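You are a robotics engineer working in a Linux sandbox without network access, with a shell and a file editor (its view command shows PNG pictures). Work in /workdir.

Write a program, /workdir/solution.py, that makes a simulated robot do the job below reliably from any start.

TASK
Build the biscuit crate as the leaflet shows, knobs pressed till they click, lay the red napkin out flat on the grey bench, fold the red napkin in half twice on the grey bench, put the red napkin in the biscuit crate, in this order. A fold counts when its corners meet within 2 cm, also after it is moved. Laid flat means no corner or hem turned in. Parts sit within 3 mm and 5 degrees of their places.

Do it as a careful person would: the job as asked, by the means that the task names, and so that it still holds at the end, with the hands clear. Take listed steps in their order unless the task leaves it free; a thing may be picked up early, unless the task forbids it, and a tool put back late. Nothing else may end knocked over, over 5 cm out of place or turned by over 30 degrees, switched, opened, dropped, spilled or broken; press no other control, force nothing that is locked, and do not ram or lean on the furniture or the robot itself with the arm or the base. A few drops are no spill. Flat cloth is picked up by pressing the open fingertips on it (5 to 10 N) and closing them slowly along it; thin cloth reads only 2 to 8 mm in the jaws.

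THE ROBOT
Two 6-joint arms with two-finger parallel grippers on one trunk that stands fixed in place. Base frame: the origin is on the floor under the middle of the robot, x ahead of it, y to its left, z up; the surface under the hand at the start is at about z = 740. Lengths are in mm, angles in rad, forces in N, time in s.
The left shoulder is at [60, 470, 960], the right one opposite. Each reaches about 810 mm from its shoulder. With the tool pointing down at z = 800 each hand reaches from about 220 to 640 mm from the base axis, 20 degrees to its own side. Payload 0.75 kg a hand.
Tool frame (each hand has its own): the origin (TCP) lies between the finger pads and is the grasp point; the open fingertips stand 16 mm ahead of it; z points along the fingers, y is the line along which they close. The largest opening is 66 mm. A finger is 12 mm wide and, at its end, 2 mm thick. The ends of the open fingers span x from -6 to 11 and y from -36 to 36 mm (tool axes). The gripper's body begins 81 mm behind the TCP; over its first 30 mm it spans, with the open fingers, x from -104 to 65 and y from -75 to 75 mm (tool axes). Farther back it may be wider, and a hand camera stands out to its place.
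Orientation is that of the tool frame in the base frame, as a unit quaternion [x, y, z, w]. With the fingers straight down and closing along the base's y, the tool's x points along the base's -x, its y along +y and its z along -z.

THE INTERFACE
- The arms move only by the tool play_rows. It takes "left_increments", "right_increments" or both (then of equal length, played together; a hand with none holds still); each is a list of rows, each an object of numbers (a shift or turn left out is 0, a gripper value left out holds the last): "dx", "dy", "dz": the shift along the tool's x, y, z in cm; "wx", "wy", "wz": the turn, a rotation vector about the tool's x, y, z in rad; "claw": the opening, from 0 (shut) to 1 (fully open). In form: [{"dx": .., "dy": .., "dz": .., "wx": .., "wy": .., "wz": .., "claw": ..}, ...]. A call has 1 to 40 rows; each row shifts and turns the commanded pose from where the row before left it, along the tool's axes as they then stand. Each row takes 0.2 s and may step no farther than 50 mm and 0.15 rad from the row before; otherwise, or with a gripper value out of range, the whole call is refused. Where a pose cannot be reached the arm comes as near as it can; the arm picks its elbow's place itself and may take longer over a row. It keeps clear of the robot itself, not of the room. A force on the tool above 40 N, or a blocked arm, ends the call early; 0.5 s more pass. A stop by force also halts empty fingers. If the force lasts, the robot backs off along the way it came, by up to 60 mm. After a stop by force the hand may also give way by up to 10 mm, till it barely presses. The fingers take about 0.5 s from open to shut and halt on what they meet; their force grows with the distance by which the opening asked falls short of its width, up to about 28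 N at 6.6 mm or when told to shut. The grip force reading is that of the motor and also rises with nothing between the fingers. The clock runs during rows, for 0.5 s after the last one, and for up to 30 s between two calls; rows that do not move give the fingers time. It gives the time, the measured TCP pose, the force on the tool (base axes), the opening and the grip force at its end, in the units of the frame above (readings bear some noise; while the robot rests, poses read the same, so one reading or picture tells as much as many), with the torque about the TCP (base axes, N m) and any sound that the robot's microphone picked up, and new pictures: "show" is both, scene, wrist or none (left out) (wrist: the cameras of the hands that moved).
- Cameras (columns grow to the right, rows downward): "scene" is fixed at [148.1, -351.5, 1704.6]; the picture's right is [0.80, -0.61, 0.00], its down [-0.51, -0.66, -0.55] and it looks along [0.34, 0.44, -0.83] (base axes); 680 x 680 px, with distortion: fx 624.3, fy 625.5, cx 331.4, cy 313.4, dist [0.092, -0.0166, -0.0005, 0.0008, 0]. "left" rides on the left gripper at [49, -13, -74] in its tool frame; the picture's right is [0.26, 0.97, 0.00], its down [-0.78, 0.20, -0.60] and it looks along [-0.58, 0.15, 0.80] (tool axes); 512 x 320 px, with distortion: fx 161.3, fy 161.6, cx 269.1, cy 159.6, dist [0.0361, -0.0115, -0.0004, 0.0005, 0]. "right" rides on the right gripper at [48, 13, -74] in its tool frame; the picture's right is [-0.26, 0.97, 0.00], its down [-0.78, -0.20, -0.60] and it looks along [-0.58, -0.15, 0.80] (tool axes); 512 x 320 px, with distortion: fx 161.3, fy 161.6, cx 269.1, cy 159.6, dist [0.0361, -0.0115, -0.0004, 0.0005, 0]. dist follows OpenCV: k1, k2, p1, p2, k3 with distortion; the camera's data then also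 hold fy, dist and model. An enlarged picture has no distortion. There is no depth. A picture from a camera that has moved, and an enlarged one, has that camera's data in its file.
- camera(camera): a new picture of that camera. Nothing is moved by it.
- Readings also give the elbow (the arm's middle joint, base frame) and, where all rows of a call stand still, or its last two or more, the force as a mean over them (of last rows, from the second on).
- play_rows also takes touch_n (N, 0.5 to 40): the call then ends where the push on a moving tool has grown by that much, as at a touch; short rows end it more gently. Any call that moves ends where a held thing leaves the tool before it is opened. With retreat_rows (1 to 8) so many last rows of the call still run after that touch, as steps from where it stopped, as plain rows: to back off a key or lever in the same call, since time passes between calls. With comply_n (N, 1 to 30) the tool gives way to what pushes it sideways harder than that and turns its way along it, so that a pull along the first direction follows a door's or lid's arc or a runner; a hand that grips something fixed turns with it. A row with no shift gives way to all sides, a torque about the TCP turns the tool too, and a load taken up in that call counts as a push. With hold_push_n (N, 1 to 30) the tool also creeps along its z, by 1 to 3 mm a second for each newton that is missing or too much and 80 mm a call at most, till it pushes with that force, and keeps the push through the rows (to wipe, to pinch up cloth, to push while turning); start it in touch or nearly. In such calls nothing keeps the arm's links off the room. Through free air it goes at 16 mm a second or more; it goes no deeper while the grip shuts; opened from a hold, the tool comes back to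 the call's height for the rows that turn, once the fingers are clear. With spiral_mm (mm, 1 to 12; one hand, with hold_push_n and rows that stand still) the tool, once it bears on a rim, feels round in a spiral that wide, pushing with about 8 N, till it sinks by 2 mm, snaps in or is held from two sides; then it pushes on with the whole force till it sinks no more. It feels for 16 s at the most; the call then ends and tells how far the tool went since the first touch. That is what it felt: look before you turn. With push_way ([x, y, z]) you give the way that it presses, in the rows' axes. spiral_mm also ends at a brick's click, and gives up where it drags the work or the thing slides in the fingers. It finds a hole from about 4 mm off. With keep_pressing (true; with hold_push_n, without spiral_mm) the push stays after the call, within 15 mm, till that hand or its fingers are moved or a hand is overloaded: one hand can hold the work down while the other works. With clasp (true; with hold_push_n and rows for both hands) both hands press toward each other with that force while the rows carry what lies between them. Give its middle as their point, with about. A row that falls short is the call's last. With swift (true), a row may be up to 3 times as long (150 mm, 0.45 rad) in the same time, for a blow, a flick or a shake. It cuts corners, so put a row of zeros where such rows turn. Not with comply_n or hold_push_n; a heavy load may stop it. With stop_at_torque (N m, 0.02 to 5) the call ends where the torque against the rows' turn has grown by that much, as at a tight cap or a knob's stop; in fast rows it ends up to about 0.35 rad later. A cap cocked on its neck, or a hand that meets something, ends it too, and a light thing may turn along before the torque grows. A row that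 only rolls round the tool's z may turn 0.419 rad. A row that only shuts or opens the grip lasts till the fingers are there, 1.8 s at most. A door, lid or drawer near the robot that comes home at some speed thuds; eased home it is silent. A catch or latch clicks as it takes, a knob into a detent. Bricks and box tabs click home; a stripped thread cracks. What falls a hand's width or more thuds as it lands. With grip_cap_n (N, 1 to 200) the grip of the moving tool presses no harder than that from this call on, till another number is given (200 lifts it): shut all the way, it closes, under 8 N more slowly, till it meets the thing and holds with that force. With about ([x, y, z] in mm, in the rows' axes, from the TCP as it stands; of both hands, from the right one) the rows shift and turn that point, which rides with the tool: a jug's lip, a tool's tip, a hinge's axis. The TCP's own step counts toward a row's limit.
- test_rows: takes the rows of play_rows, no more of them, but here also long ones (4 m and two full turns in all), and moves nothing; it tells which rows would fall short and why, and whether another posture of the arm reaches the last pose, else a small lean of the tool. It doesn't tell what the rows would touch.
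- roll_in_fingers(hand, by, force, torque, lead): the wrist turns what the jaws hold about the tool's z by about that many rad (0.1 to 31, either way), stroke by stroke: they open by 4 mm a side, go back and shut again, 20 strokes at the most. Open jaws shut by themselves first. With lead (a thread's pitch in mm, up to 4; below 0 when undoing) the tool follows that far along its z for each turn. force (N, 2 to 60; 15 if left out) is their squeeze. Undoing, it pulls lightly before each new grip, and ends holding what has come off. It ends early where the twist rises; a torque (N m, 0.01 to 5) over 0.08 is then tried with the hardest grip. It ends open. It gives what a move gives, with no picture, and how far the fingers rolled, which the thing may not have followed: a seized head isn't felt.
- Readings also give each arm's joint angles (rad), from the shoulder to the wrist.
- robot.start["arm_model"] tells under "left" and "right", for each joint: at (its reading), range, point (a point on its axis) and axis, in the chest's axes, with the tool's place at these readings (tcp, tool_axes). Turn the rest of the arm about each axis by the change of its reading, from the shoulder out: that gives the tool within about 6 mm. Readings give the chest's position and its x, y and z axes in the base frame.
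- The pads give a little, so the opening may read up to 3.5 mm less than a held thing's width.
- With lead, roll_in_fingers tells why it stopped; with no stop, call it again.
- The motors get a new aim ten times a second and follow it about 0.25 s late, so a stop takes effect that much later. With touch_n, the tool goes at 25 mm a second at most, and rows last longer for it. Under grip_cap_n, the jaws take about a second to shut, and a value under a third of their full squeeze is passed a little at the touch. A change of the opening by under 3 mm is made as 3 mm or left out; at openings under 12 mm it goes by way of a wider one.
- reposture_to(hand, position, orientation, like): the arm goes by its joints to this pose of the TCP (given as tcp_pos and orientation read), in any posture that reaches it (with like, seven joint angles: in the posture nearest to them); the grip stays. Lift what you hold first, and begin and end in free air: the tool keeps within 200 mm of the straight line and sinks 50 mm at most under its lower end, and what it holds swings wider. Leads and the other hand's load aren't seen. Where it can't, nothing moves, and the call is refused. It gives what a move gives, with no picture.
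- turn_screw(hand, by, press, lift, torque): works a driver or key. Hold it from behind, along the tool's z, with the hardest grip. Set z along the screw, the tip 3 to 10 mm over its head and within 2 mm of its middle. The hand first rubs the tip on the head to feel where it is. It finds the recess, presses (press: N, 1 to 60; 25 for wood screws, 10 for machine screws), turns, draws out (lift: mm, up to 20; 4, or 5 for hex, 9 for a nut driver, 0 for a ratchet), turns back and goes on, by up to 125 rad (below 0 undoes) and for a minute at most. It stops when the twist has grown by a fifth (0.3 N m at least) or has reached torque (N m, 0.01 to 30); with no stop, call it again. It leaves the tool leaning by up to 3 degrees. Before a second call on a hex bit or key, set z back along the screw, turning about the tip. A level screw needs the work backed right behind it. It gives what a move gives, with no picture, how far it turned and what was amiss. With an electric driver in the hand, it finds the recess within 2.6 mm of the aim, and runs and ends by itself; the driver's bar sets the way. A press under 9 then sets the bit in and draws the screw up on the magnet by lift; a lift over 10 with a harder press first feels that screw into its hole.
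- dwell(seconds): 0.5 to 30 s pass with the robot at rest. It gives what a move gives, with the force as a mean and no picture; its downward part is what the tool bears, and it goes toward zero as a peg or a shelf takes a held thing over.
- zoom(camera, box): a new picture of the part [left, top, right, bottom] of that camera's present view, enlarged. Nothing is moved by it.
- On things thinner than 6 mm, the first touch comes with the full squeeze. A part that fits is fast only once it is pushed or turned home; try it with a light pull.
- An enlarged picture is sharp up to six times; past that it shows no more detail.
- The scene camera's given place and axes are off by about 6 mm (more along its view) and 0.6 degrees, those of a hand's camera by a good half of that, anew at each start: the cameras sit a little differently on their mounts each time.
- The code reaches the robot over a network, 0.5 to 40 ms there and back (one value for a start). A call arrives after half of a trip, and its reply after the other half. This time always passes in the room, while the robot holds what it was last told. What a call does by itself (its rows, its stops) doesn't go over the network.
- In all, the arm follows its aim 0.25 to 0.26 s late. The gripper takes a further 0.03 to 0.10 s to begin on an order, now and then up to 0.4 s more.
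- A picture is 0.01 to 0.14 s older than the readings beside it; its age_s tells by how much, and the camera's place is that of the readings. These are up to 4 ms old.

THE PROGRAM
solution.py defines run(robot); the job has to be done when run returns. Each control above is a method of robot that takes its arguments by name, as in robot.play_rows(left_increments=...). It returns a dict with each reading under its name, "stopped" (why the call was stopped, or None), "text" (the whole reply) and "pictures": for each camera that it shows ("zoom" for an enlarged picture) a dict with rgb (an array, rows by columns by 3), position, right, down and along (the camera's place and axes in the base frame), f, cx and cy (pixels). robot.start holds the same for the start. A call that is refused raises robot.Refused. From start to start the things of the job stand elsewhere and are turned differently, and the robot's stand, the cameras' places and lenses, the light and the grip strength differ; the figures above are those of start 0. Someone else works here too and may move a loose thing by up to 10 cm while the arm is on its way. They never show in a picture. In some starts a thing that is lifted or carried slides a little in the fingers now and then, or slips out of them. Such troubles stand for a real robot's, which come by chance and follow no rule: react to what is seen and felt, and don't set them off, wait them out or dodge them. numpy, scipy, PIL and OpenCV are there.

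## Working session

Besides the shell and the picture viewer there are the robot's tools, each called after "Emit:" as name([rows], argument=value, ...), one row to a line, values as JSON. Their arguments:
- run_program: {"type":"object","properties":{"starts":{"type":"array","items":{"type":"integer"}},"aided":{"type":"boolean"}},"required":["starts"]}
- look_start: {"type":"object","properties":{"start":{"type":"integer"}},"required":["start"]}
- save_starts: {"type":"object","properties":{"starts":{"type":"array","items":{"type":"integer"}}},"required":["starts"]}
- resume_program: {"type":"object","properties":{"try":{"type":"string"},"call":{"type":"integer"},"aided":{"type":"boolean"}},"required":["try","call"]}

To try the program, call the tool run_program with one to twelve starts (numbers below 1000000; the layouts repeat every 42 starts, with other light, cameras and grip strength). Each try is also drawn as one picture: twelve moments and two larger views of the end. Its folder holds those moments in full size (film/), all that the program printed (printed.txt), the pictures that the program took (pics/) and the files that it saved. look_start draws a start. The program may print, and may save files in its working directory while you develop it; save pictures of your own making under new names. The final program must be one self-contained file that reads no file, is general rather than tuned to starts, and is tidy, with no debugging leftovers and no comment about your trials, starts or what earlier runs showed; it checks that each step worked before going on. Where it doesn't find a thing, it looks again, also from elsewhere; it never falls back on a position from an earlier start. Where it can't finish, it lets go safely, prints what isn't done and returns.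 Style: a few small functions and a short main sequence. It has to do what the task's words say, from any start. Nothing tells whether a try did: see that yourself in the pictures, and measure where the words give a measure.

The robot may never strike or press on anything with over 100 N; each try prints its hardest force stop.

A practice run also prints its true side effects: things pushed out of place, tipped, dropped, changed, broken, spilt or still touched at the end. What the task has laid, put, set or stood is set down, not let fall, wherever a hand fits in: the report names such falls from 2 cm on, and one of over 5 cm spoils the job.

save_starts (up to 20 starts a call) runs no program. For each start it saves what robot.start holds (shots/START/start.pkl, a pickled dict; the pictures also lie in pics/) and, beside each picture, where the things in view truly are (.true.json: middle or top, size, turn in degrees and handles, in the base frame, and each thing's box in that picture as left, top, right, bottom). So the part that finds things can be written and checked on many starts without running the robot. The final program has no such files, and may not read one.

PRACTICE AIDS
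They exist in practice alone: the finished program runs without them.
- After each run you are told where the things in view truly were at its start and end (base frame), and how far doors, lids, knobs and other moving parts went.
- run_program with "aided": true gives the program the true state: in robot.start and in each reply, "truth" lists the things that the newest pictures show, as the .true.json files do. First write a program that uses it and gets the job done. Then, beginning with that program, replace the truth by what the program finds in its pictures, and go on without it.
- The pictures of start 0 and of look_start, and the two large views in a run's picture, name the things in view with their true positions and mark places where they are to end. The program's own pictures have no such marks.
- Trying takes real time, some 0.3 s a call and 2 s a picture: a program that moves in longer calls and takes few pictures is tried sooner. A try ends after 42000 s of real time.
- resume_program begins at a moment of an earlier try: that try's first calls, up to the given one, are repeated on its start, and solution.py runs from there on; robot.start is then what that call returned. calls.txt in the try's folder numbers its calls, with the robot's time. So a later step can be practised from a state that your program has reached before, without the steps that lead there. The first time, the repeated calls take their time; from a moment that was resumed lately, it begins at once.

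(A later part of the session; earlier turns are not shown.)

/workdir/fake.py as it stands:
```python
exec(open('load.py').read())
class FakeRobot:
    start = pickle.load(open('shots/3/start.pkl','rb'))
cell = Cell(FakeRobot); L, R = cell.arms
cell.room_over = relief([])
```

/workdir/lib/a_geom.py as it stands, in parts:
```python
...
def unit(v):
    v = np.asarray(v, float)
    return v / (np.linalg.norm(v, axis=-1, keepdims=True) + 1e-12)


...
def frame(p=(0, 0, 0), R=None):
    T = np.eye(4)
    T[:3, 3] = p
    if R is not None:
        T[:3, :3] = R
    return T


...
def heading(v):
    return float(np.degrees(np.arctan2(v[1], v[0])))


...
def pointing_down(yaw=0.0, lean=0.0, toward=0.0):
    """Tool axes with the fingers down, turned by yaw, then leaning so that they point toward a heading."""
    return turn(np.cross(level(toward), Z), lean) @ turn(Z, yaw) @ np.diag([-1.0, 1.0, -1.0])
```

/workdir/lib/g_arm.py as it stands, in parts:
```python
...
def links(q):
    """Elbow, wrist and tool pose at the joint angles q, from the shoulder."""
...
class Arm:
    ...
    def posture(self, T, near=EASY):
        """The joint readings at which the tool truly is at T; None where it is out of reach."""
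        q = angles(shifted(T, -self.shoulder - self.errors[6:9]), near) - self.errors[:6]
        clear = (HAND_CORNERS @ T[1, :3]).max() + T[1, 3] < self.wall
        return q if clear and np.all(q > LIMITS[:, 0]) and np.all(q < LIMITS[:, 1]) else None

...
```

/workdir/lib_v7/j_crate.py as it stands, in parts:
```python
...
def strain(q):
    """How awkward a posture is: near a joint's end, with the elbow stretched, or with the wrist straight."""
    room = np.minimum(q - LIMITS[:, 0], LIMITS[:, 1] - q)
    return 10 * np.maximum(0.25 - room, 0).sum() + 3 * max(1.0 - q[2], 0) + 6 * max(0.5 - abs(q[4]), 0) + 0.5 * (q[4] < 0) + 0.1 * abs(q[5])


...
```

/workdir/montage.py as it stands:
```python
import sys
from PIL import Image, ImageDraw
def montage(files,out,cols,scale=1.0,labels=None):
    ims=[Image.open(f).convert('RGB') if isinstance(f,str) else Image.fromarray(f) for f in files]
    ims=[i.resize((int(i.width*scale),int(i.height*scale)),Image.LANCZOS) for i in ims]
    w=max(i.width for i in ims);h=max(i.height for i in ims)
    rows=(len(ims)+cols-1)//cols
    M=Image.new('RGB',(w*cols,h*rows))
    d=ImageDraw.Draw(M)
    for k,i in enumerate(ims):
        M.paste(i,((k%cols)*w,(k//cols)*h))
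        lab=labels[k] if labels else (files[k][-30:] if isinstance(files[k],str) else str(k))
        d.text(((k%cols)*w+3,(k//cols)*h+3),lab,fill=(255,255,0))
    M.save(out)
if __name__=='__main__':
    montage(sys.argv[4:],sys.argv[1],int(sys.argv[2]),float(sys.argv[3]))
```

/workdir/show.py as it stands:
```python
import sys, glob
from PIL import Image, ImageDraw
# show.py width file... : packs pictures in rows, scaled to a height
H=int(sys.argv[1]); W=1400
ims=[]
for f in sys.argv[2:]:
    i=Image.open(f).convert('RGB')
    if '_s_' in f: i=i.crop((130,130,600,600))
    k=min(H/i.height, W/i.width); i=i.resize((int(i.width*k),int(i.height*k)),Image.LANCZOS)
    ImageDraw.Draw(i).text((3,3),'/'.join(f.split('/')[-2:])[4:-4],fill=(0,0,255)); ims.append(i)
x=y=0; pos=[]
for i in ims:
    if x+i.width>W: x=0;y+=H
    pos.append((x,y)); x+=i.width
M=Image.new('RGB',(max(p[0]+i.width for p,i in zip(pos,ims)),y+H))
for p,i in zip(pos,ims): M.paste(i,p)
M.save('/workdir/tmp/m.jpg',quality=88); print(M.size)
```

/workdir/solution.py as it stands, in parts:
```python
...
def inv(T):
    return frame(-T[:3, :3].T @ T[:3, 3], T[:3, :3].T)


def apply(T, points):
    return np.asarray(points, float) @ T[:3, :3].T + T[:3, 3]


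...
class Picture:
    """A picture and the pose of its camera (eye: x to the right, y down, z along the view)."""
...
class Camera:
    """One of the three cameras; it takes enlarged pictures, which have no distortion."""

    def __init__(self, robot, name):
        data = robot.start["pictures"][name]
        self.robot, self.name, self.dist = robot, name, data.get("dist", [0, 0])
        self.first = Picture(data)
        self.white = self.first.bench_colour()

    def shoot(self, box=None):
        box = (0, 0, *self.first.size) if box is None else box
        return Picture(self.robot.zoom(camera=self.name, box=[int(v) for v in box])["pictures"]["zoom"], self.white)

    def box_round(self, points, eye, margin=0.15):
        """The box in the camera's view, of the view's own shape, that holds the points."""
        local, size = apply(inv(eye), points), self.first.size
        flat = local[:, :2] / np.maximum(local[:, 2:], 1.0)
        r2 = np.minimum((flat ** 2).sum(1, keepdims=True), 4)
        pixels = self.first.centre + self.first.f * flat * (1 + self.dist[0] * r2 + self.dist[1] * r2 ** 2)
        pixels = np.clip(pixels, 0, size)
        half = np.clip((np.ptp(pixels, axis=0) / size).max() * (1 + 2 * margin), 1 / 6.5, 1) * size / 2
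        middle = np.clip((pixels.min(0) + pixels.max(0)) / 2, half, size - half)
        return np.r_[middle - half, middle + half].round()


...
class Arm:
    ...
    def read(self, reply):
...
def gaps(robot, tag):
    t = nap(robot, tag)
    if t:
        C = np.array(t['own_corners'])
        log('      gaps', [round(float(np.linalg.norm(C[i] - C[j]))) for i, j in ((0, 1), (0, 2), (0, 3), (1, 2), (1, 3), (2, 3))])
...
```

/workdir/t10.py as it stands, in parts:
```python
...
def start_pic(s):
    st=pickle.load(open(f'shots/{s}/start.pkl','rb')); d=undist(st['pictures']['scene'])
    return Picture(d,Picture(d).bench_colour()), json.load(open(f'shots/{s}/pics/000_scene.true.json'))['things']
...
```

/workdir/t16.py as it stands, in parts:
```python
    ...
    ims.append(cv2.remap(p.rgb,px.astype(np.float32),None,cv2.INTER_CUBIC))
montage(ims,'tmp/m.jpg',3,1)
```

```bash
cd /workdir; grep -h grip_cap runs/058_start3/solution.py runs/040_start3/solution.py| head; python3 - <<'E'
exec(open('load.py').read())
ims=[]
for s in (1,3,7,8,10,11,12,14,15,16,17,18,19,21,24,25,26,27,29,30,32,33,36,38,40,41):
    st=pickle.load(open(f'shots/{s}/start.pkl','rb')); p=Picture(st['pictures']['scene'])
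    t=json.load(open(glob.glob(f'shots/{s}/pics/*scene.true.json')[0])); t=t if isinstance(t,list) else t.get('things',t)
    n=[x for x in t if 'napkin' in x['name']][0]
    m=np.array([455,-205]); h=190;N=200
    xs=m[0]+np.linspace(h,-h,N); ys=m[1]+np.linspace(h,-h,N)
    P=np.stack(np.broadcast_arrays(xs[:,None],ys[None,:],750.),-1)
    loc=apply(inv(p.eye),P); fl=loc[...,:2]/loc[...,2:]; r2=(fl**2).sum(-1,keepdims=True); d=st['pictures']['scene'].get('dist',[0.09,0])
    px=p.centre+p.f*fl*(1+d[0]*r2+d[1]*r2**2)
    im=cv2.remap(p.rgb,(px-0.5).astype(np.float32),None,cv2.INTER_CUBIC).copy()
    for k,c in enumerate(n['own_corners']):
        q=(int((m[1]+h-c[1])*N/2/h),int((m[0]+h-c[0])*N/2/h)); cv2.circle(im,q,3,(0,0,255),1); cv2.putText(im,str(k),(q[0]+3,q[1]),0,0.4,(0,0,255),1)
    cv2.putText(im,str(s),(2,12),0,0.45,(0,0,0),1); ims.append(im)
while len(ims)%7: ims.append(ims[0]*0)
cv2.imwrite('tmp/m.jpg',np.vstack([np.hstack(ims[i:i+7]) for i in range(0,len(ims),7)])[...,::-1])
E
```

```text
    if not play(paths, np.where(opening * (1 - shut) < 14, SHUT[0], opening * (1 - shut)), False, grip_cap_n=SHUT[1]):
    if not play(paths, np.where(opening * (1 - shut) < 14, 0, opening * (1 - shut)), False, grip_cap_n=40):
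```

View /workdir/tmp/m.jpg

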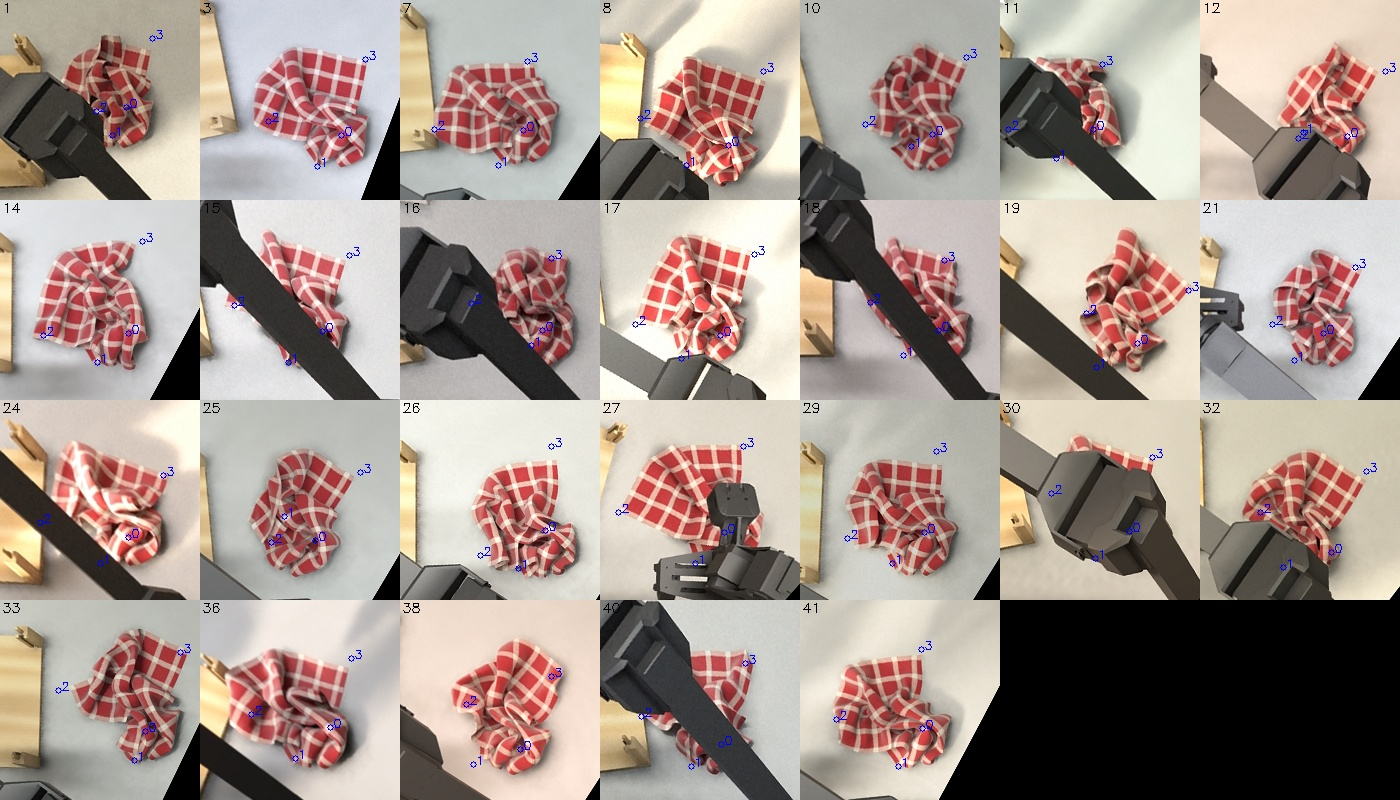

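```bash
cd /workdir; d=runs/085_start1; python3 show.py 280 $d/v0236*.jpg $d/v0305*.jpg $d/v0334*.jpg $d/v0437*.jpg $d/v0503*.jpg $d/v0539*.jpg $d/v0570*.jpg $d/v0608*.jpg $d/v0639*.jpg $d/v0704*.jpg $d/v0259*.jpg $d/v0358*.jpg $d/v0459*.jpg $d/v0662*.jpg $d/v0283*.jpg
```

```text
(1400, 840)
```

View /workdir/tmp/m.jpg

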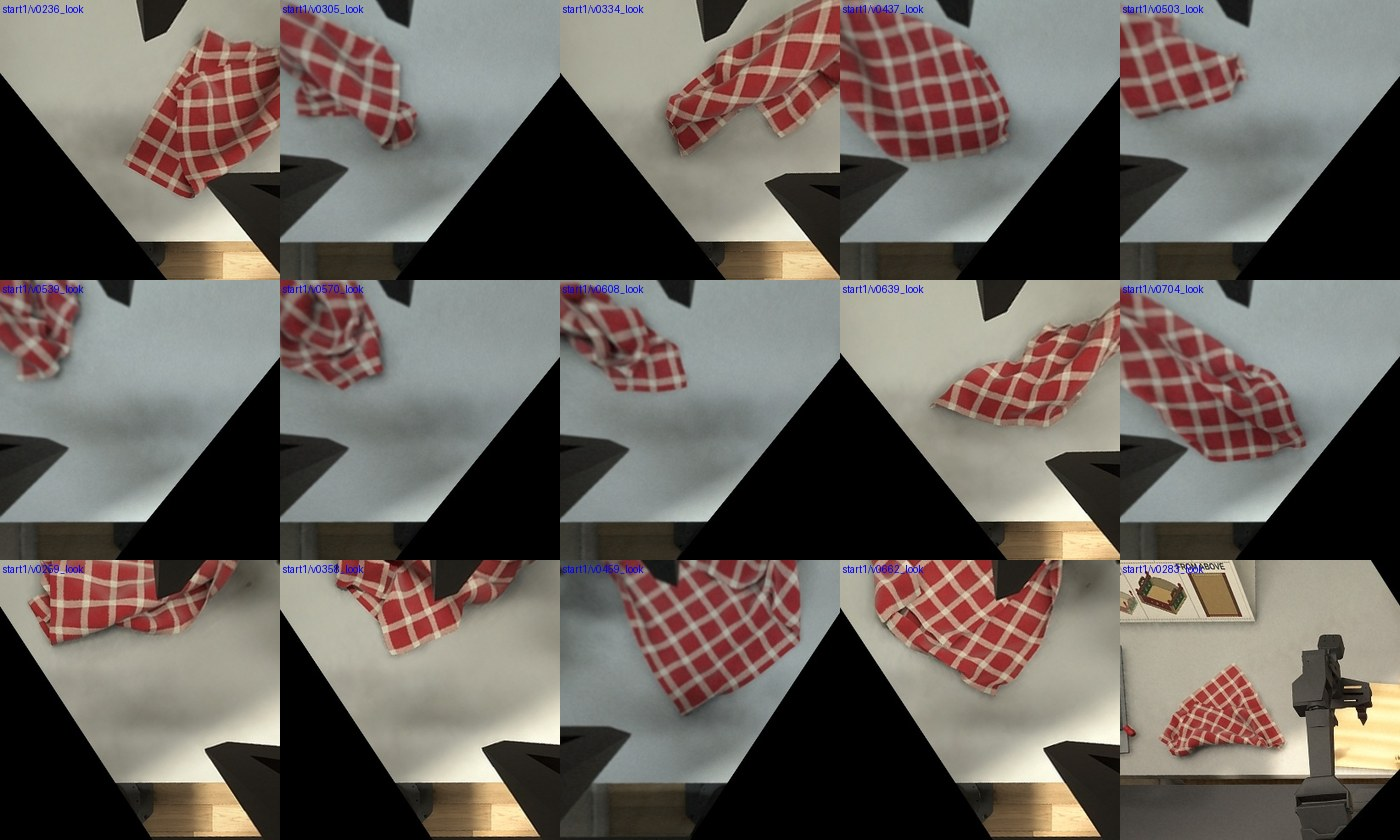

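```bash
cd /workdir; python3 - <<'E'
exec(open('load.py').read())
P=[];S=[]
for s in range(45):
    st=pickle.load(open(f'shots/{s}/start.pkl','rb')); P.append(st['pictures']['scene']['position']); S.append(np.add(st['chest position'],st['arm_model']['right']['point'][1]))
P=np.array(P); print(P.min(0),P.max(0)); print(np.round(P[:14])); print(np.min(S,0),np.max(S,0))
E
python3 show.py 460 shots/1/pics/*scene.png shots/3/pics/*scene.png shots/19/pics/*scene.png
```

```text
[ -543.8 -1053.4  1508.1] [ 348.4  317.4 2260.5]
[[  148.  -352.  1705.]
 [ -355.  -788.  2136.]
 [  -48.  -841.  2260.]
 [  212.  -702.  1920.]
 [  245.  -996.  1602.]
 [ -121. -1051.  2033.]
 [  132.  -642.  1950.]
 [   57.  -628.  1922.]
 [   -9.  -625.  1920.]
 [   84.  -597.  1965.]
 [ -119.  -860.  2205.]
 [ -359.  -780.  2081.]
 [  -50.  -502.  1974.]
 [   89.  -660.  1923.]]
[  59.8 -470.3  959.8] [  60.2 -469.8  960.2]
(1380, 460)
```

View /workdir/tmp/m.jpg

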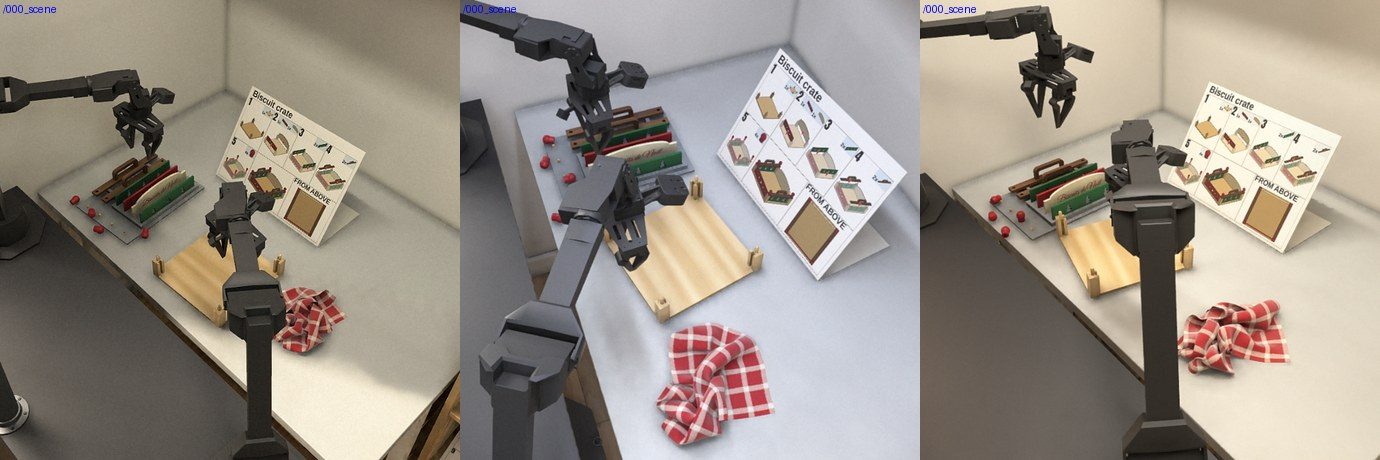

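```bash
cd /workdir; python3 - <<'E'
exec(open('fake.py').read())
cams=np.array([pickle.load(open(f'shots/{s}/start.pkl','rb'))['pictures']['scene']['position'] for s in range(45)])
def hidden(arm,T,cam,region):
    q=arm.posture(T)
    if q is None: return 1
    e,w,t=links(q); pts=np.vstack([np.linspace([0,0,-100],[0,0,0],3),np.linspace([0,0,0],e,8),np.linspace(e,w,8),np.linspace(w,t[:3,3]-60*t[:3,2],5)])+arm.shoulder
    rad=np.r_[[60]*3,[35]*7,55,55,[40]*6,55,55,60,90,90,60]
    d=unit(region-cam); v=pts-cam
    dist=np.linalg.norm(np.cross(d[:,None],v[None]),axis=-1)
    return (dist<rad).any(1).mean()
reg=np.stack(np.meshgrid(np.arange(270,660,30.),np.arange(-220,221,30.),[740.]),-1).reshape(-1,3)
reg2=np.stack(np.meshgrid(np.arange(270,700,30.),np.arange(-560,-220,30.),[740.]),-1).reshape(-1,3)
for p,yaw in (((250,-450,1020),0),((250,-550,950),-25),((220,-620,950),-45),((250,-620,900),-40),((160,-680,950),-65),((280,-560,900),-20),((100,-700,950),-80),((230,-330,950),40)):
    T=frame(p,pointing_down(yaw)); h=np.array([hidden(R,T,c,reg) for c in cams]); h2=np.array([hidden(R,T,c,reg2) for c in cams])
    print(p,R.posture(T),'centre: n',(h>0).sum(),'mean',h.mean().round(3),'max',h.max().round(2),' right:',h2.mean().round(2),h2.max().round(2))
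T=frame((250,470,1020),pointing_down()); print([round(hidden(L,T,c,reg),2) for c in cams])
T=frame((220,-620,950),pointing_down(-45)); print([round(hidden(R,T,c,reg),2) for c in cams])
T=frame((250,-450,1020),pointing_down()); print([round(hidden(R,T,c,reg),2) for c in cams])
print(np.round(cams[14:]).tolist())
E
python3 show.py 460 shots/4/pics/*scene.png shots/5/pics/*scene.png shots/2/pics/*scene.png  shots/0/pics/*right.png shots/1/pics/*right.png
```

```text
(250, -450, 1020) [ 0.11 -0.56  2.21  0.    1.48  0.11] centre: n 29 mean 0.122 max 0.69  right: 0.33 0.63
(250, -550, 950) [-0.4  -0.44  2.38  0.    1.21  0.04] centre: n 16 mean 0.08 max 0.67  right: 0.3 0.78
(220, -620, 950) [-0.75 -0.39  2.34  0.    1.2   0.03] centre: n 15 mean 0.084 max 0.72  right: 0.21 0.73
(250, -620, 900) [-0.67 -0.22  2.38  0.    0.99  0.03] centre: n 15 mean 0.07 max 0.72  right: 0.22 0.76
(160, -680, 950) [-1.13 -0.35  2.3   0.    1.19  0.01] centre: n 14 mean 0.086 max 0.75  right: 0.14 0.68
(280, -560, 900) [-0.39 -0.24  2.39  0.    0.99 -0.04] centre: n 16 mean 0.074 max 0.72  right: 0.31 0.79
(100, -700, 950) [-1.4  -0.34  2.3   0.    1.19 -0.  ] centre: n 13 mean 0.086 max 0.72  right: 0.12 0.65
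(230, -330, 950) [ 0.69 -0.39  2.34  0.    1.19 -0.01] centre: n 44 mean 0.214 max 0.69  right: 0.15 0.47
[0.0, 0.0, 0.0, 0.0, 0.0, 0.0, 0.0, 0.0, 0.0, 0.0, 0.0, 0.0, 0.0, 0.0, 0.0, 0.0, 0.0, 0.0, 0.0, 0.0, 0.0, 0.0, 0.0, 0.0, 0.0, 0.0, 0.0, 0.0, 0.0, 0.0, 0.0, 0.0, 0.0, 0.0, 0.0, 0.0, 0.0, 0.0, 0.0, 0.0, 0.0, 0.0, 0.0, 0.0, 0.0]
[0.0, 0.05, 0.0, 0.0, 0.02, 0.04, 0.0, 0.0, 0.0, 0.0, 0.0, 0.06, 0.0, 0.0, 0.0, 0.44, 0.1, 0.0, 0.23, 0.72, 0.07, 0.0, 0.0, 0.0, 0.68, 0.0, 0.0, 0.0, 0.12, 0.0, 0.0, 0.0, 0.0, 0.0, 0.0, 0.0, 0.58, 0.58, 0.0, 0.0, 0.1, 0.0, 0.0, 0.0, 0.02]
[0.0, 0.07, 0.06, 0.04, 0.38, 0.38, 0.02, 0.02, 0.02, 0.0, 0.09, 0.09, 0.0, 0.03, 0.0, 0.22, 0.05, 0.0, 0.15, 0.57, 0.06, 0.0, 0.16, 0.0, 0.62, 0.0, 0.02, 0.0, 0.36, 0.0, 0.0, 0.0, 0.0, 0.05, 0.05, 0.03, 0.63, 0.69, 0.31, 0.0, 0.03, 0.0, 0.0, 0.04, 0.27]
[[193.0, -507.0, 1622.0], [-312.0, -657.0, 1654.0], [-238.0, -623.0, 1759.0], [-24.0, -485.0, 1980.0], [-544.0, -791.0, 1958.0], [-212.0, -765.0, 1620.0], [-207.0, -628.0, 1778.0], [190.0, -372.0, 1718.0], [-1.0, -965.0, 2170.0], [122.0, -355.0, 1708.0], [-477.0, -997.0, 1844.0], [208.0, -399.0, 1708.0], [44.0, -628.0, 1916.0], [282.0, 317.0, 1860.0], [-283.0, -964.0, 2050.0], [61.0, -595.0, 1941.0], [-237.0, -484.0, 1847.0], [261.0, -411.0, 1721.0], [-62.0, -556.0, 1887.0], [139.0, -682.0, 1915.0], [348.0, -635.0, 1508.0], [99.0, -657.0, 1919.0], [-366.0, -1053.0, 1864.0], [-520.0, -1006.0, 1760.0], [-39.0, -746.0, 1759.0], [-51.0, -553.0, 1939.0], [-257.0, -601.0, 1756.0], [206.0, -399.0, 1664.0], [-51.0, -539.0, 1936.0], [43.0, -660.0, 1903.0], [-169.0, -969.0, 2096.0]]
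(1380, 1380)
```

View /workdir/tmp/m.jpg

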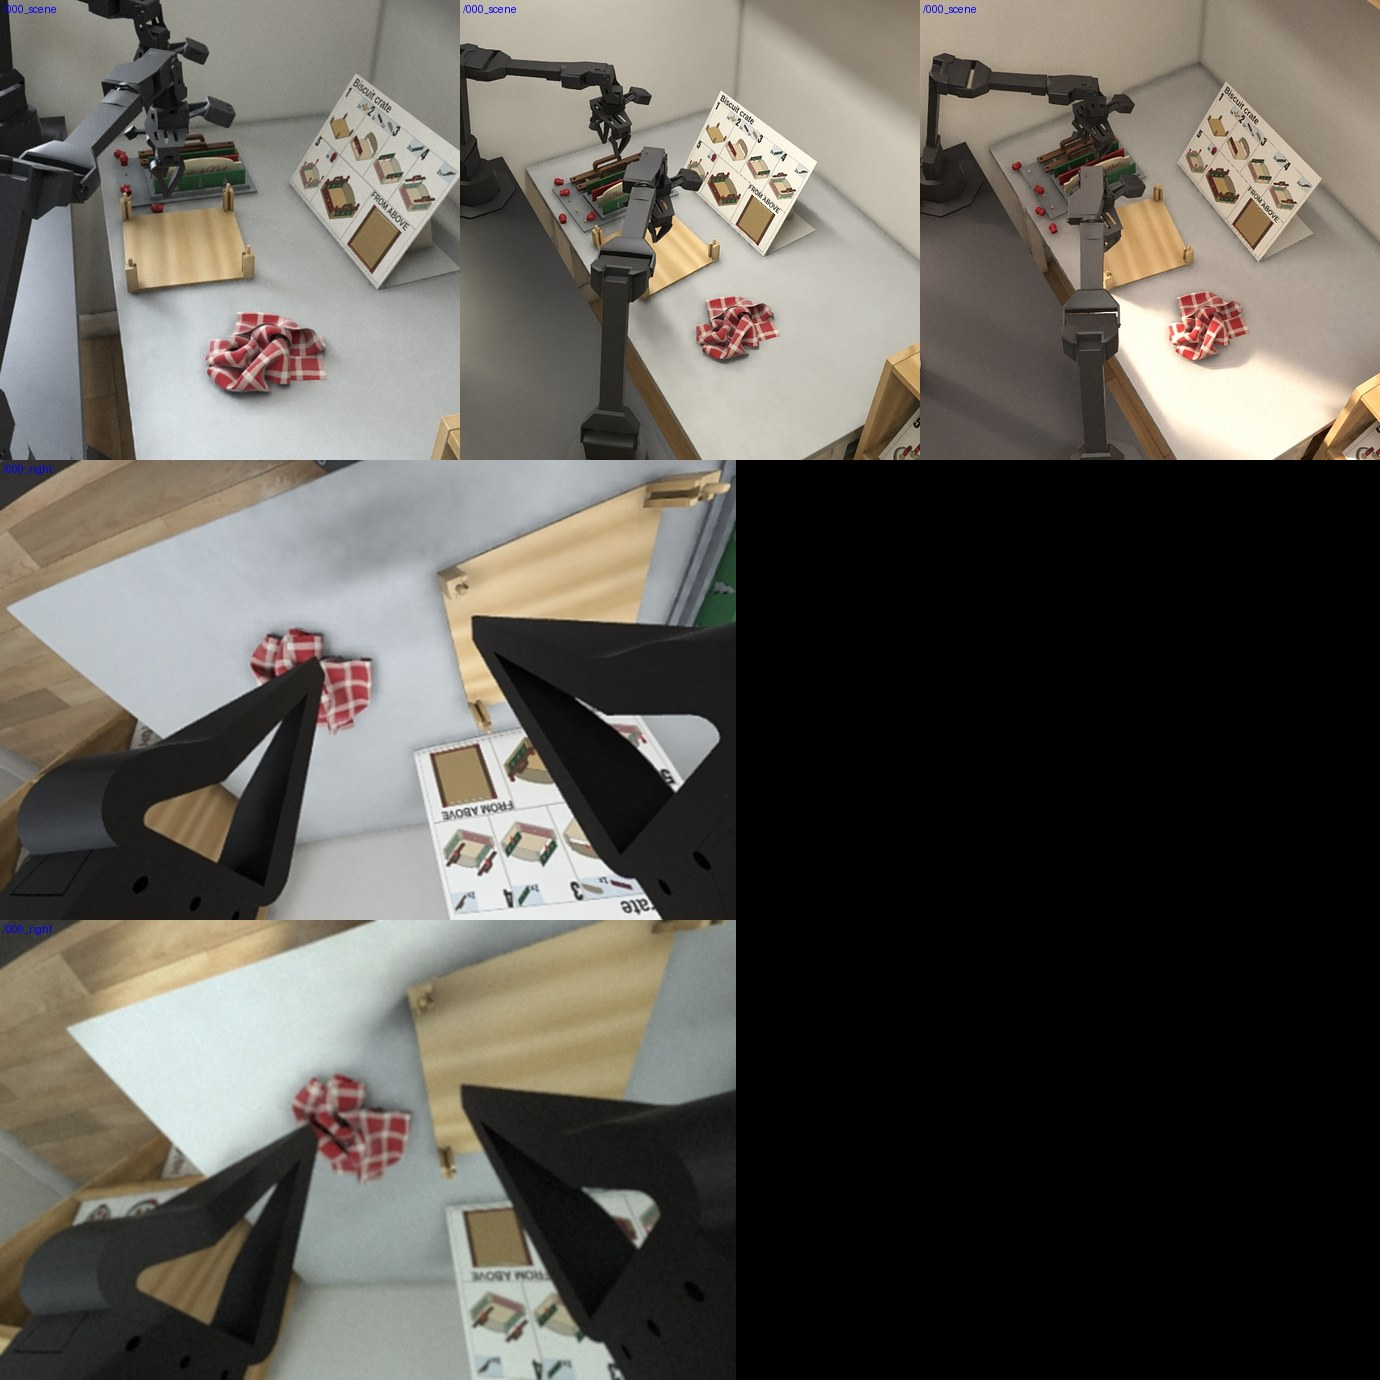

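```bash
cd /workdir; python3 - <<'E'
exec(open('fake.py').read())
cams=np.array([pickle.load(open(f'shots/{s}/start.pkl','rb'))['pictures']['scene']['position'] for s in range(42)])
def hidden(arm,T,cam,region):
    q=arm.posture(T)
    if q is None: return 1
    e,w,t=links(q); pts=np.vstack([np.linspace([0,0,-100],[0,0,0],3),np.linspace([0,0,0],e,8),np.linspace(e,w,8),np.linspace(w,t[:3,3]-60*t[:3,2],5)])+arm.shoulder
    rad=np.r_[[60]*3,[35]*7,55,55,[40]*6,55,55,60,90,90,60]
    d=unit(region-cam); v=pts-cam
    dist=np.linalg.norm(np.cross(d[:,None],v[None]),axis=-1)
    return (dist<rad).any(1).mean()
reg=np.stack(np.meshgrid(np.arange(270,660,30.),np.arange(-220,231,30.),[740.]),-1).reshape(-1,3)
C=[]
for x in (250,350,450,550,650,720):
  for y in (-450,-530,-610):
    for z in (900,960):
      for lean in (0,40,70):
        h=heading(np.array([x,y,0])-R.shoulder)
        T=frame((x,y,z),pointing_down(h,lean,h))
        if R.posture(T) is not None and strain(R.posture(T))<4: C.append(((x,y,z,lean),T))
H=np.array([[hidden(R,T,c,reg) for c in cams] for _,T in C])
for i in np.argsort(H.mean(1))[:12]: print(C[i][0],H[i].mean().round(3),H[i].max().round(2),(H[i]>0.01).sum(), R.posture(C[i][1]))
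for s in np.flatnonzero(H[0]>0.1): print(s,cams[s].round(),H[:,s].min().round(2),C[H[:,s].argmin()][0])
import glob
for s in range(42):
    for f in glob.glob(f'shots/{s}/pics/*.true.json'):
        t=json.load(open(f)); t=t if isinstance(t,list) else t.get('things',t)
        for x in t:
            if 'shelf' in x['name'] or 'leaflet' in x['name'] or 'rack' in x['name']: print(s,x['name'],x.get('centre'),x.get('size'),x.get('yaw'))
E
```

```text
(720, -610, 900, 40) 0.01 0.35 4 [-0.21  0.79  1.03  0.    0.62 -0.  ]
(720, -610, 900, 70) 0.011 0.34 5 [-0.21  0.73  1.47 -0.   -0.28  0.  ]
(720, -610, 960, 40) 0.014 0.45 4 [-0.21  0.75  0.91  0.    0.78 -0.  ]
(550, -610, 900, 0) 0.016 0.48 5 [-0.28  0.6   1.22  0.    1.32 -0.  ]
(650, -610, 900, 70) 0.016 0.35 6 [-0.23  0.56  1.81 -0.   -0.45  0.  ]
(720, -610, 960, 70) 0.017 0.43 6 [-0.21  0.62  1.44 -0.   -0.14  0.  ]
(720, -530, 900, 40) 0.019 0.49 6 [-0.09  0.74  1.12  0.    0.58 -0.  ]
(650, -610, 900, 40) 0.019 0.47 6 [-0.23  0.55  1.47  0.    0.42 -0.  ]
(550, -610, 960, 0) 0.019 0.54 6 [-0.28  0.56  1.08  0.    1.5  -0.  ]
(720, -530, 900, 70) 0.02 0.46 6 [-0.09  0.7   1.54 -0.   -0.31  0.  ]
(550, -610, 900, 70) 0.022 0.22 9 [-0.28  0.35  2.22 -0.   -0.65  0.  ]
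(720, -530, 960, 40) 0.023 0.53 6 [-0.09  0.69  1.01  0.    0.74 -0.  ]
4 [ 245. -996. 1602.] 0.0 (250, -610, 900, 40)
5 [ -121. -1051.  2033.] 0.0 (250, -610, 900, 40)
15 [-312. -657. 1654.] 0.0 (450, -530, 900, 0)
18 [-544. -791. 1958.] 0.0 (450, -610, 900, 0)
19 [-212. -765. 1620.] 0.0 (550, -610, 900, 0)
24 [-477. -997. 1844.] 0.0 (720, -610, 900, 40)
28 [-283. -964. 2050.] 0.0 (250, -610, 900, 40)
36 [ -366. -1053.  1864.] 0.03 (720, -610, 900, 40)
37 [ -520. -1006.  1760.] 0.02 (720, -610, 900, 40)
5 biscuit crate leaflet [765.0, 154.0, 873.0] [420.0, 193.0, 265.0] -85.0
5 biscuit crate leaflet [765.0, 154.0, 873.0] [420.0, 193.0, 265.0] -85.0
5 biscuit crate leaflet [765.0, 154.0, 873.0] [420.0, 193.0, 265.0] -85.0
```

```bash
cd /workdir; python3 - <<'E'
exec(open('load.py').read())
ims=[]
for s,cam in ((0,'right'),(5,'scene'),(2,'scene'),(24,'scene'),(27,'scene'),(36,'scene'),(37,'scene'),(10,'scene')):
    st=pickle.load(open(f'shots/{s}/start.pkl','rb')); p=Picture(st['pictures'][cam])
    N=340
    xs=np.linspace(1100,100,N); ys=np.linspace(0,-1000,N)
    P=np.stack(np.broadcast_arrays(xs[:,None],ys[None,:],740.),-1)
    loc=apply(inv(p.eye),P); fl=loc[...,:2]/loc[...,2:]; r2=np.minimum((fl**2).sum(-1,keepdims=True),4); d=st['pictures'][cam].get('dist',[0.09,0])
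    px=p.centre+p.f*fl*(1+d[0]*r2+d[1]*r2**2)
    im=cv2.remap(p.rgb,(px-0.5).astype(np.float32),None,cv2.INTER_CUBIC).copy()
    for k in range(1,10):
        im[int(k*N/10),::3]=(0,0,255); im[::3,int(k*N/10)]=(0,0,255)
    cv2.putText(im,str(s),(2,12),0,0.45,(0,0,0),1); ims.append(im)
cv2.imwrite('tmp/m.jpg',np.vstack([np.hstack(ims[i:i+4]) for i in range(0,len(ims),4)])[...,::-1])
E
```

```text
(no output)
```

View /workdir/tmp/m.jpg

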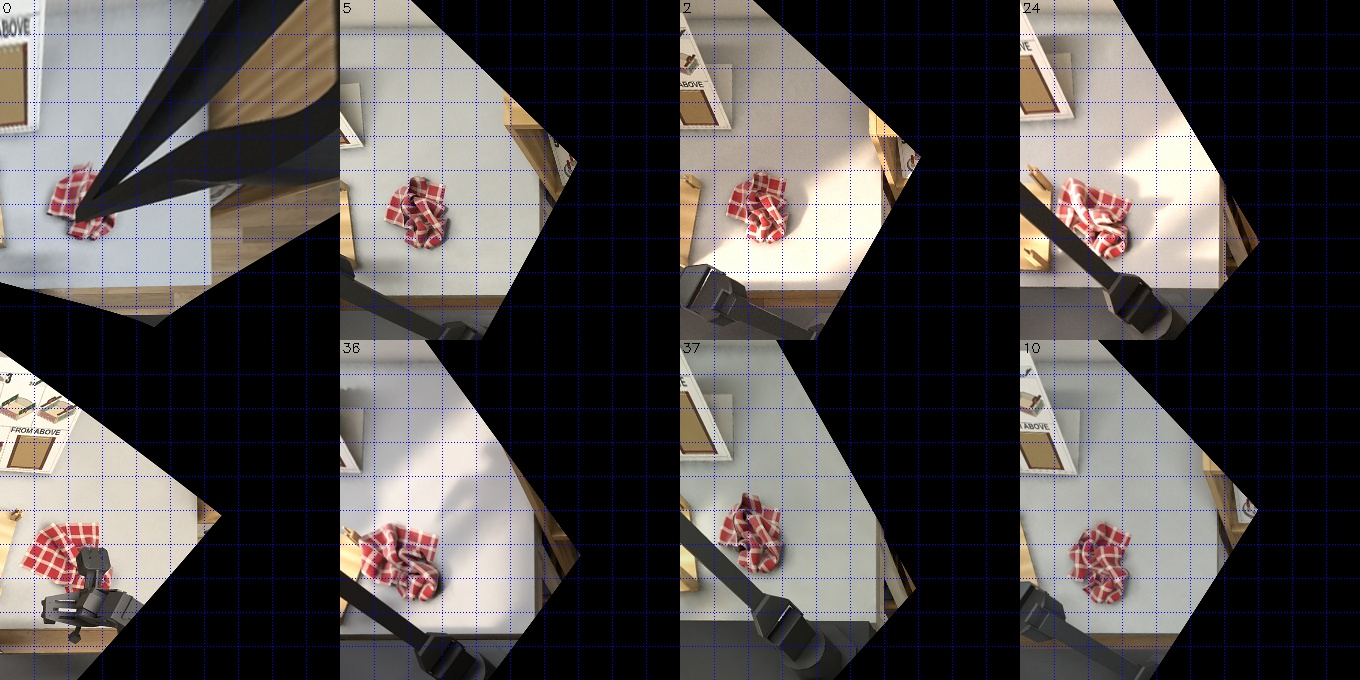

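```bash
cd /workdir; python3 - <<'E'
exec(open('fake.py').read())
cams=np.array([pickle.load(open(f'shots/{s}/start.pkl','rb'))['pictures']['scene']['position'] for s in range(42)])
def hid(arm,T,cam,region):
    q=arm.posture(T)
    e,w,t=links(q); pts=np.vstack([np.linspace([0,0,-100],[0,0,0],3),np.linspace([0,0,0],e,8),np.linspace(e,w,8),np.linspace(w,t[:3,3]-60*t[:3,2],5)])+arm.shoulder
    rad=np.r_[[60]*3,[35]*7,55,55,[40]*6,55,55,60,90,90,60]
    d=unit(region-cam); v=pts-cam
    dist=np.linalg.norm(np.cross(d[:,None],v[None]),axis=-1)
    return (dist<rad).any(1)
reg=np.stack(np.meshgrid(np.arange(270,660,30.),np.arange(-200,231,30.),[740.]),-1).reshape(-1,3)
C=[]
for x,y in ((150,-620),(250,-620),(350,-620),(350,-560),(250,-450),(450,-470),(550,-470),(650,-470),(750,-470),(800,-470),(220,-470),(200,-330),(60,-620)):
    for z in (900,960,1020,1150):
      for lean in (0,40,70,-25):
        h=heading(np.array([x,y,0])-R.shoulder)
        T=frame((x,y,z),pointing_down(h,lean,h))
        if R.posture(T) is not None and strain(R.posture(T))<5: C.append(((x,y,z,lean),T))
M=np.array([[hid(R,T,c,reg) for c in cams] for _,T in C]); H=M.mean(-1)
for i in np.argsort(H.mean(1))[:8]: print(C[i][0],H[i].mean().round(3),H[i].max().round(2),(H[i]>0.01).sum(), R.posture(C[i][1]))
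for s in np.flatnonzero(H.min(0)>0.0): print(s,cams[s].round(),H[:,s].min().round(2),C[H[:,s].argmin()][0])
best=sorted(((np.minimum(H[i],H[j]).mean(),i,j) for i in range(len(C)) for j in range(i)))[:4]
for b,i,j in best: print('pair',C[i][0],C[j][0],b,np.minimum(H[i],H[j]).round(2)[np.minimum(H[i],H[j])>0])
best=sorted((((M[i]&M[j]).mean(),i,j) for i in range(len(C)) for j in range(i)))[:4]
for b,i,j in best: print('merge',C[i][0],C[j][0],b,(M[i]&M[j]).mean(-1).max())
E
```

```text
(800, -470, 900, 70) 0.012 0.38 4 [ 0.    0.94  1.04  0.   -0.06 -0.  ]
(250, -620, 1020, 70) 0.013 0.32 4 [-0.67 -1.09  2.87  0.    0.14 -0.  ]
(550, -470, 900, -25) 0.014 0.44 5 [0.   0.92 0.7  0.   1.96 0.  ]
(350, -620, 900, -25) 0.014 0.17 7 [-0.48  0.31  1.77 -0.    1.5  -0.  ]
(750, -470, 900, 40) 0.016 0.47 7 [0.   0.86 0.89 0.   0.68 0.  ]
(800, -470, 960, 70) 0.017 0.48 7 [ 0.    0.85  1.01 -0.    0.06  0.  ]
(750, -470, 960, 40) 0.018 0.5 7 [0.   0.83 0.76 0.   0.86 0.  ]
(750, -470, 900, 70) 0.02 0.48 9 [ 0.    0.77  1.38  0.   -0.23  0.  ]
24 [-477. -997. 1844.] 0.01 (800, -470, 900, 70)
36 [ -366. -1053.  1864.] 0.05 (800, -470, 900, 70)
37 [ -520. -1006.  1760.] 0.03 (800, -470, 900, 70)
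pair (800, -470, 900, 70) (150, -620, 900, 0) 0.0018315018315018313 [0.01 0.05 0.03]
pair (800, -470, 900, 70) (150, -620, 960, 0) 0.0018315018315018313 [0.01 0.05 0.03]
pair (800, -470, 900, 70) (150, -620, 960, 40) 0.0018315018315018313 [0.01 0.05 0.03]
pair (800, -470, 900, 70) (250, -620, 900, 40) 0.0018315018315018313 [0.01 0.05 0.03]
merge (800, -470, 900, 70) (250, -620, 900, 40) 0.0 0.0
merge (800, -470, 900, 70) (450, -470, 1150, 0) 0.0 0.0
merge (800, -470, 900, 70) (550, -470, 1150, 40) 0.0 0.0
merge (200, -330, 960, 0) (550, -470, 900, -25) 0.0 0.0
```

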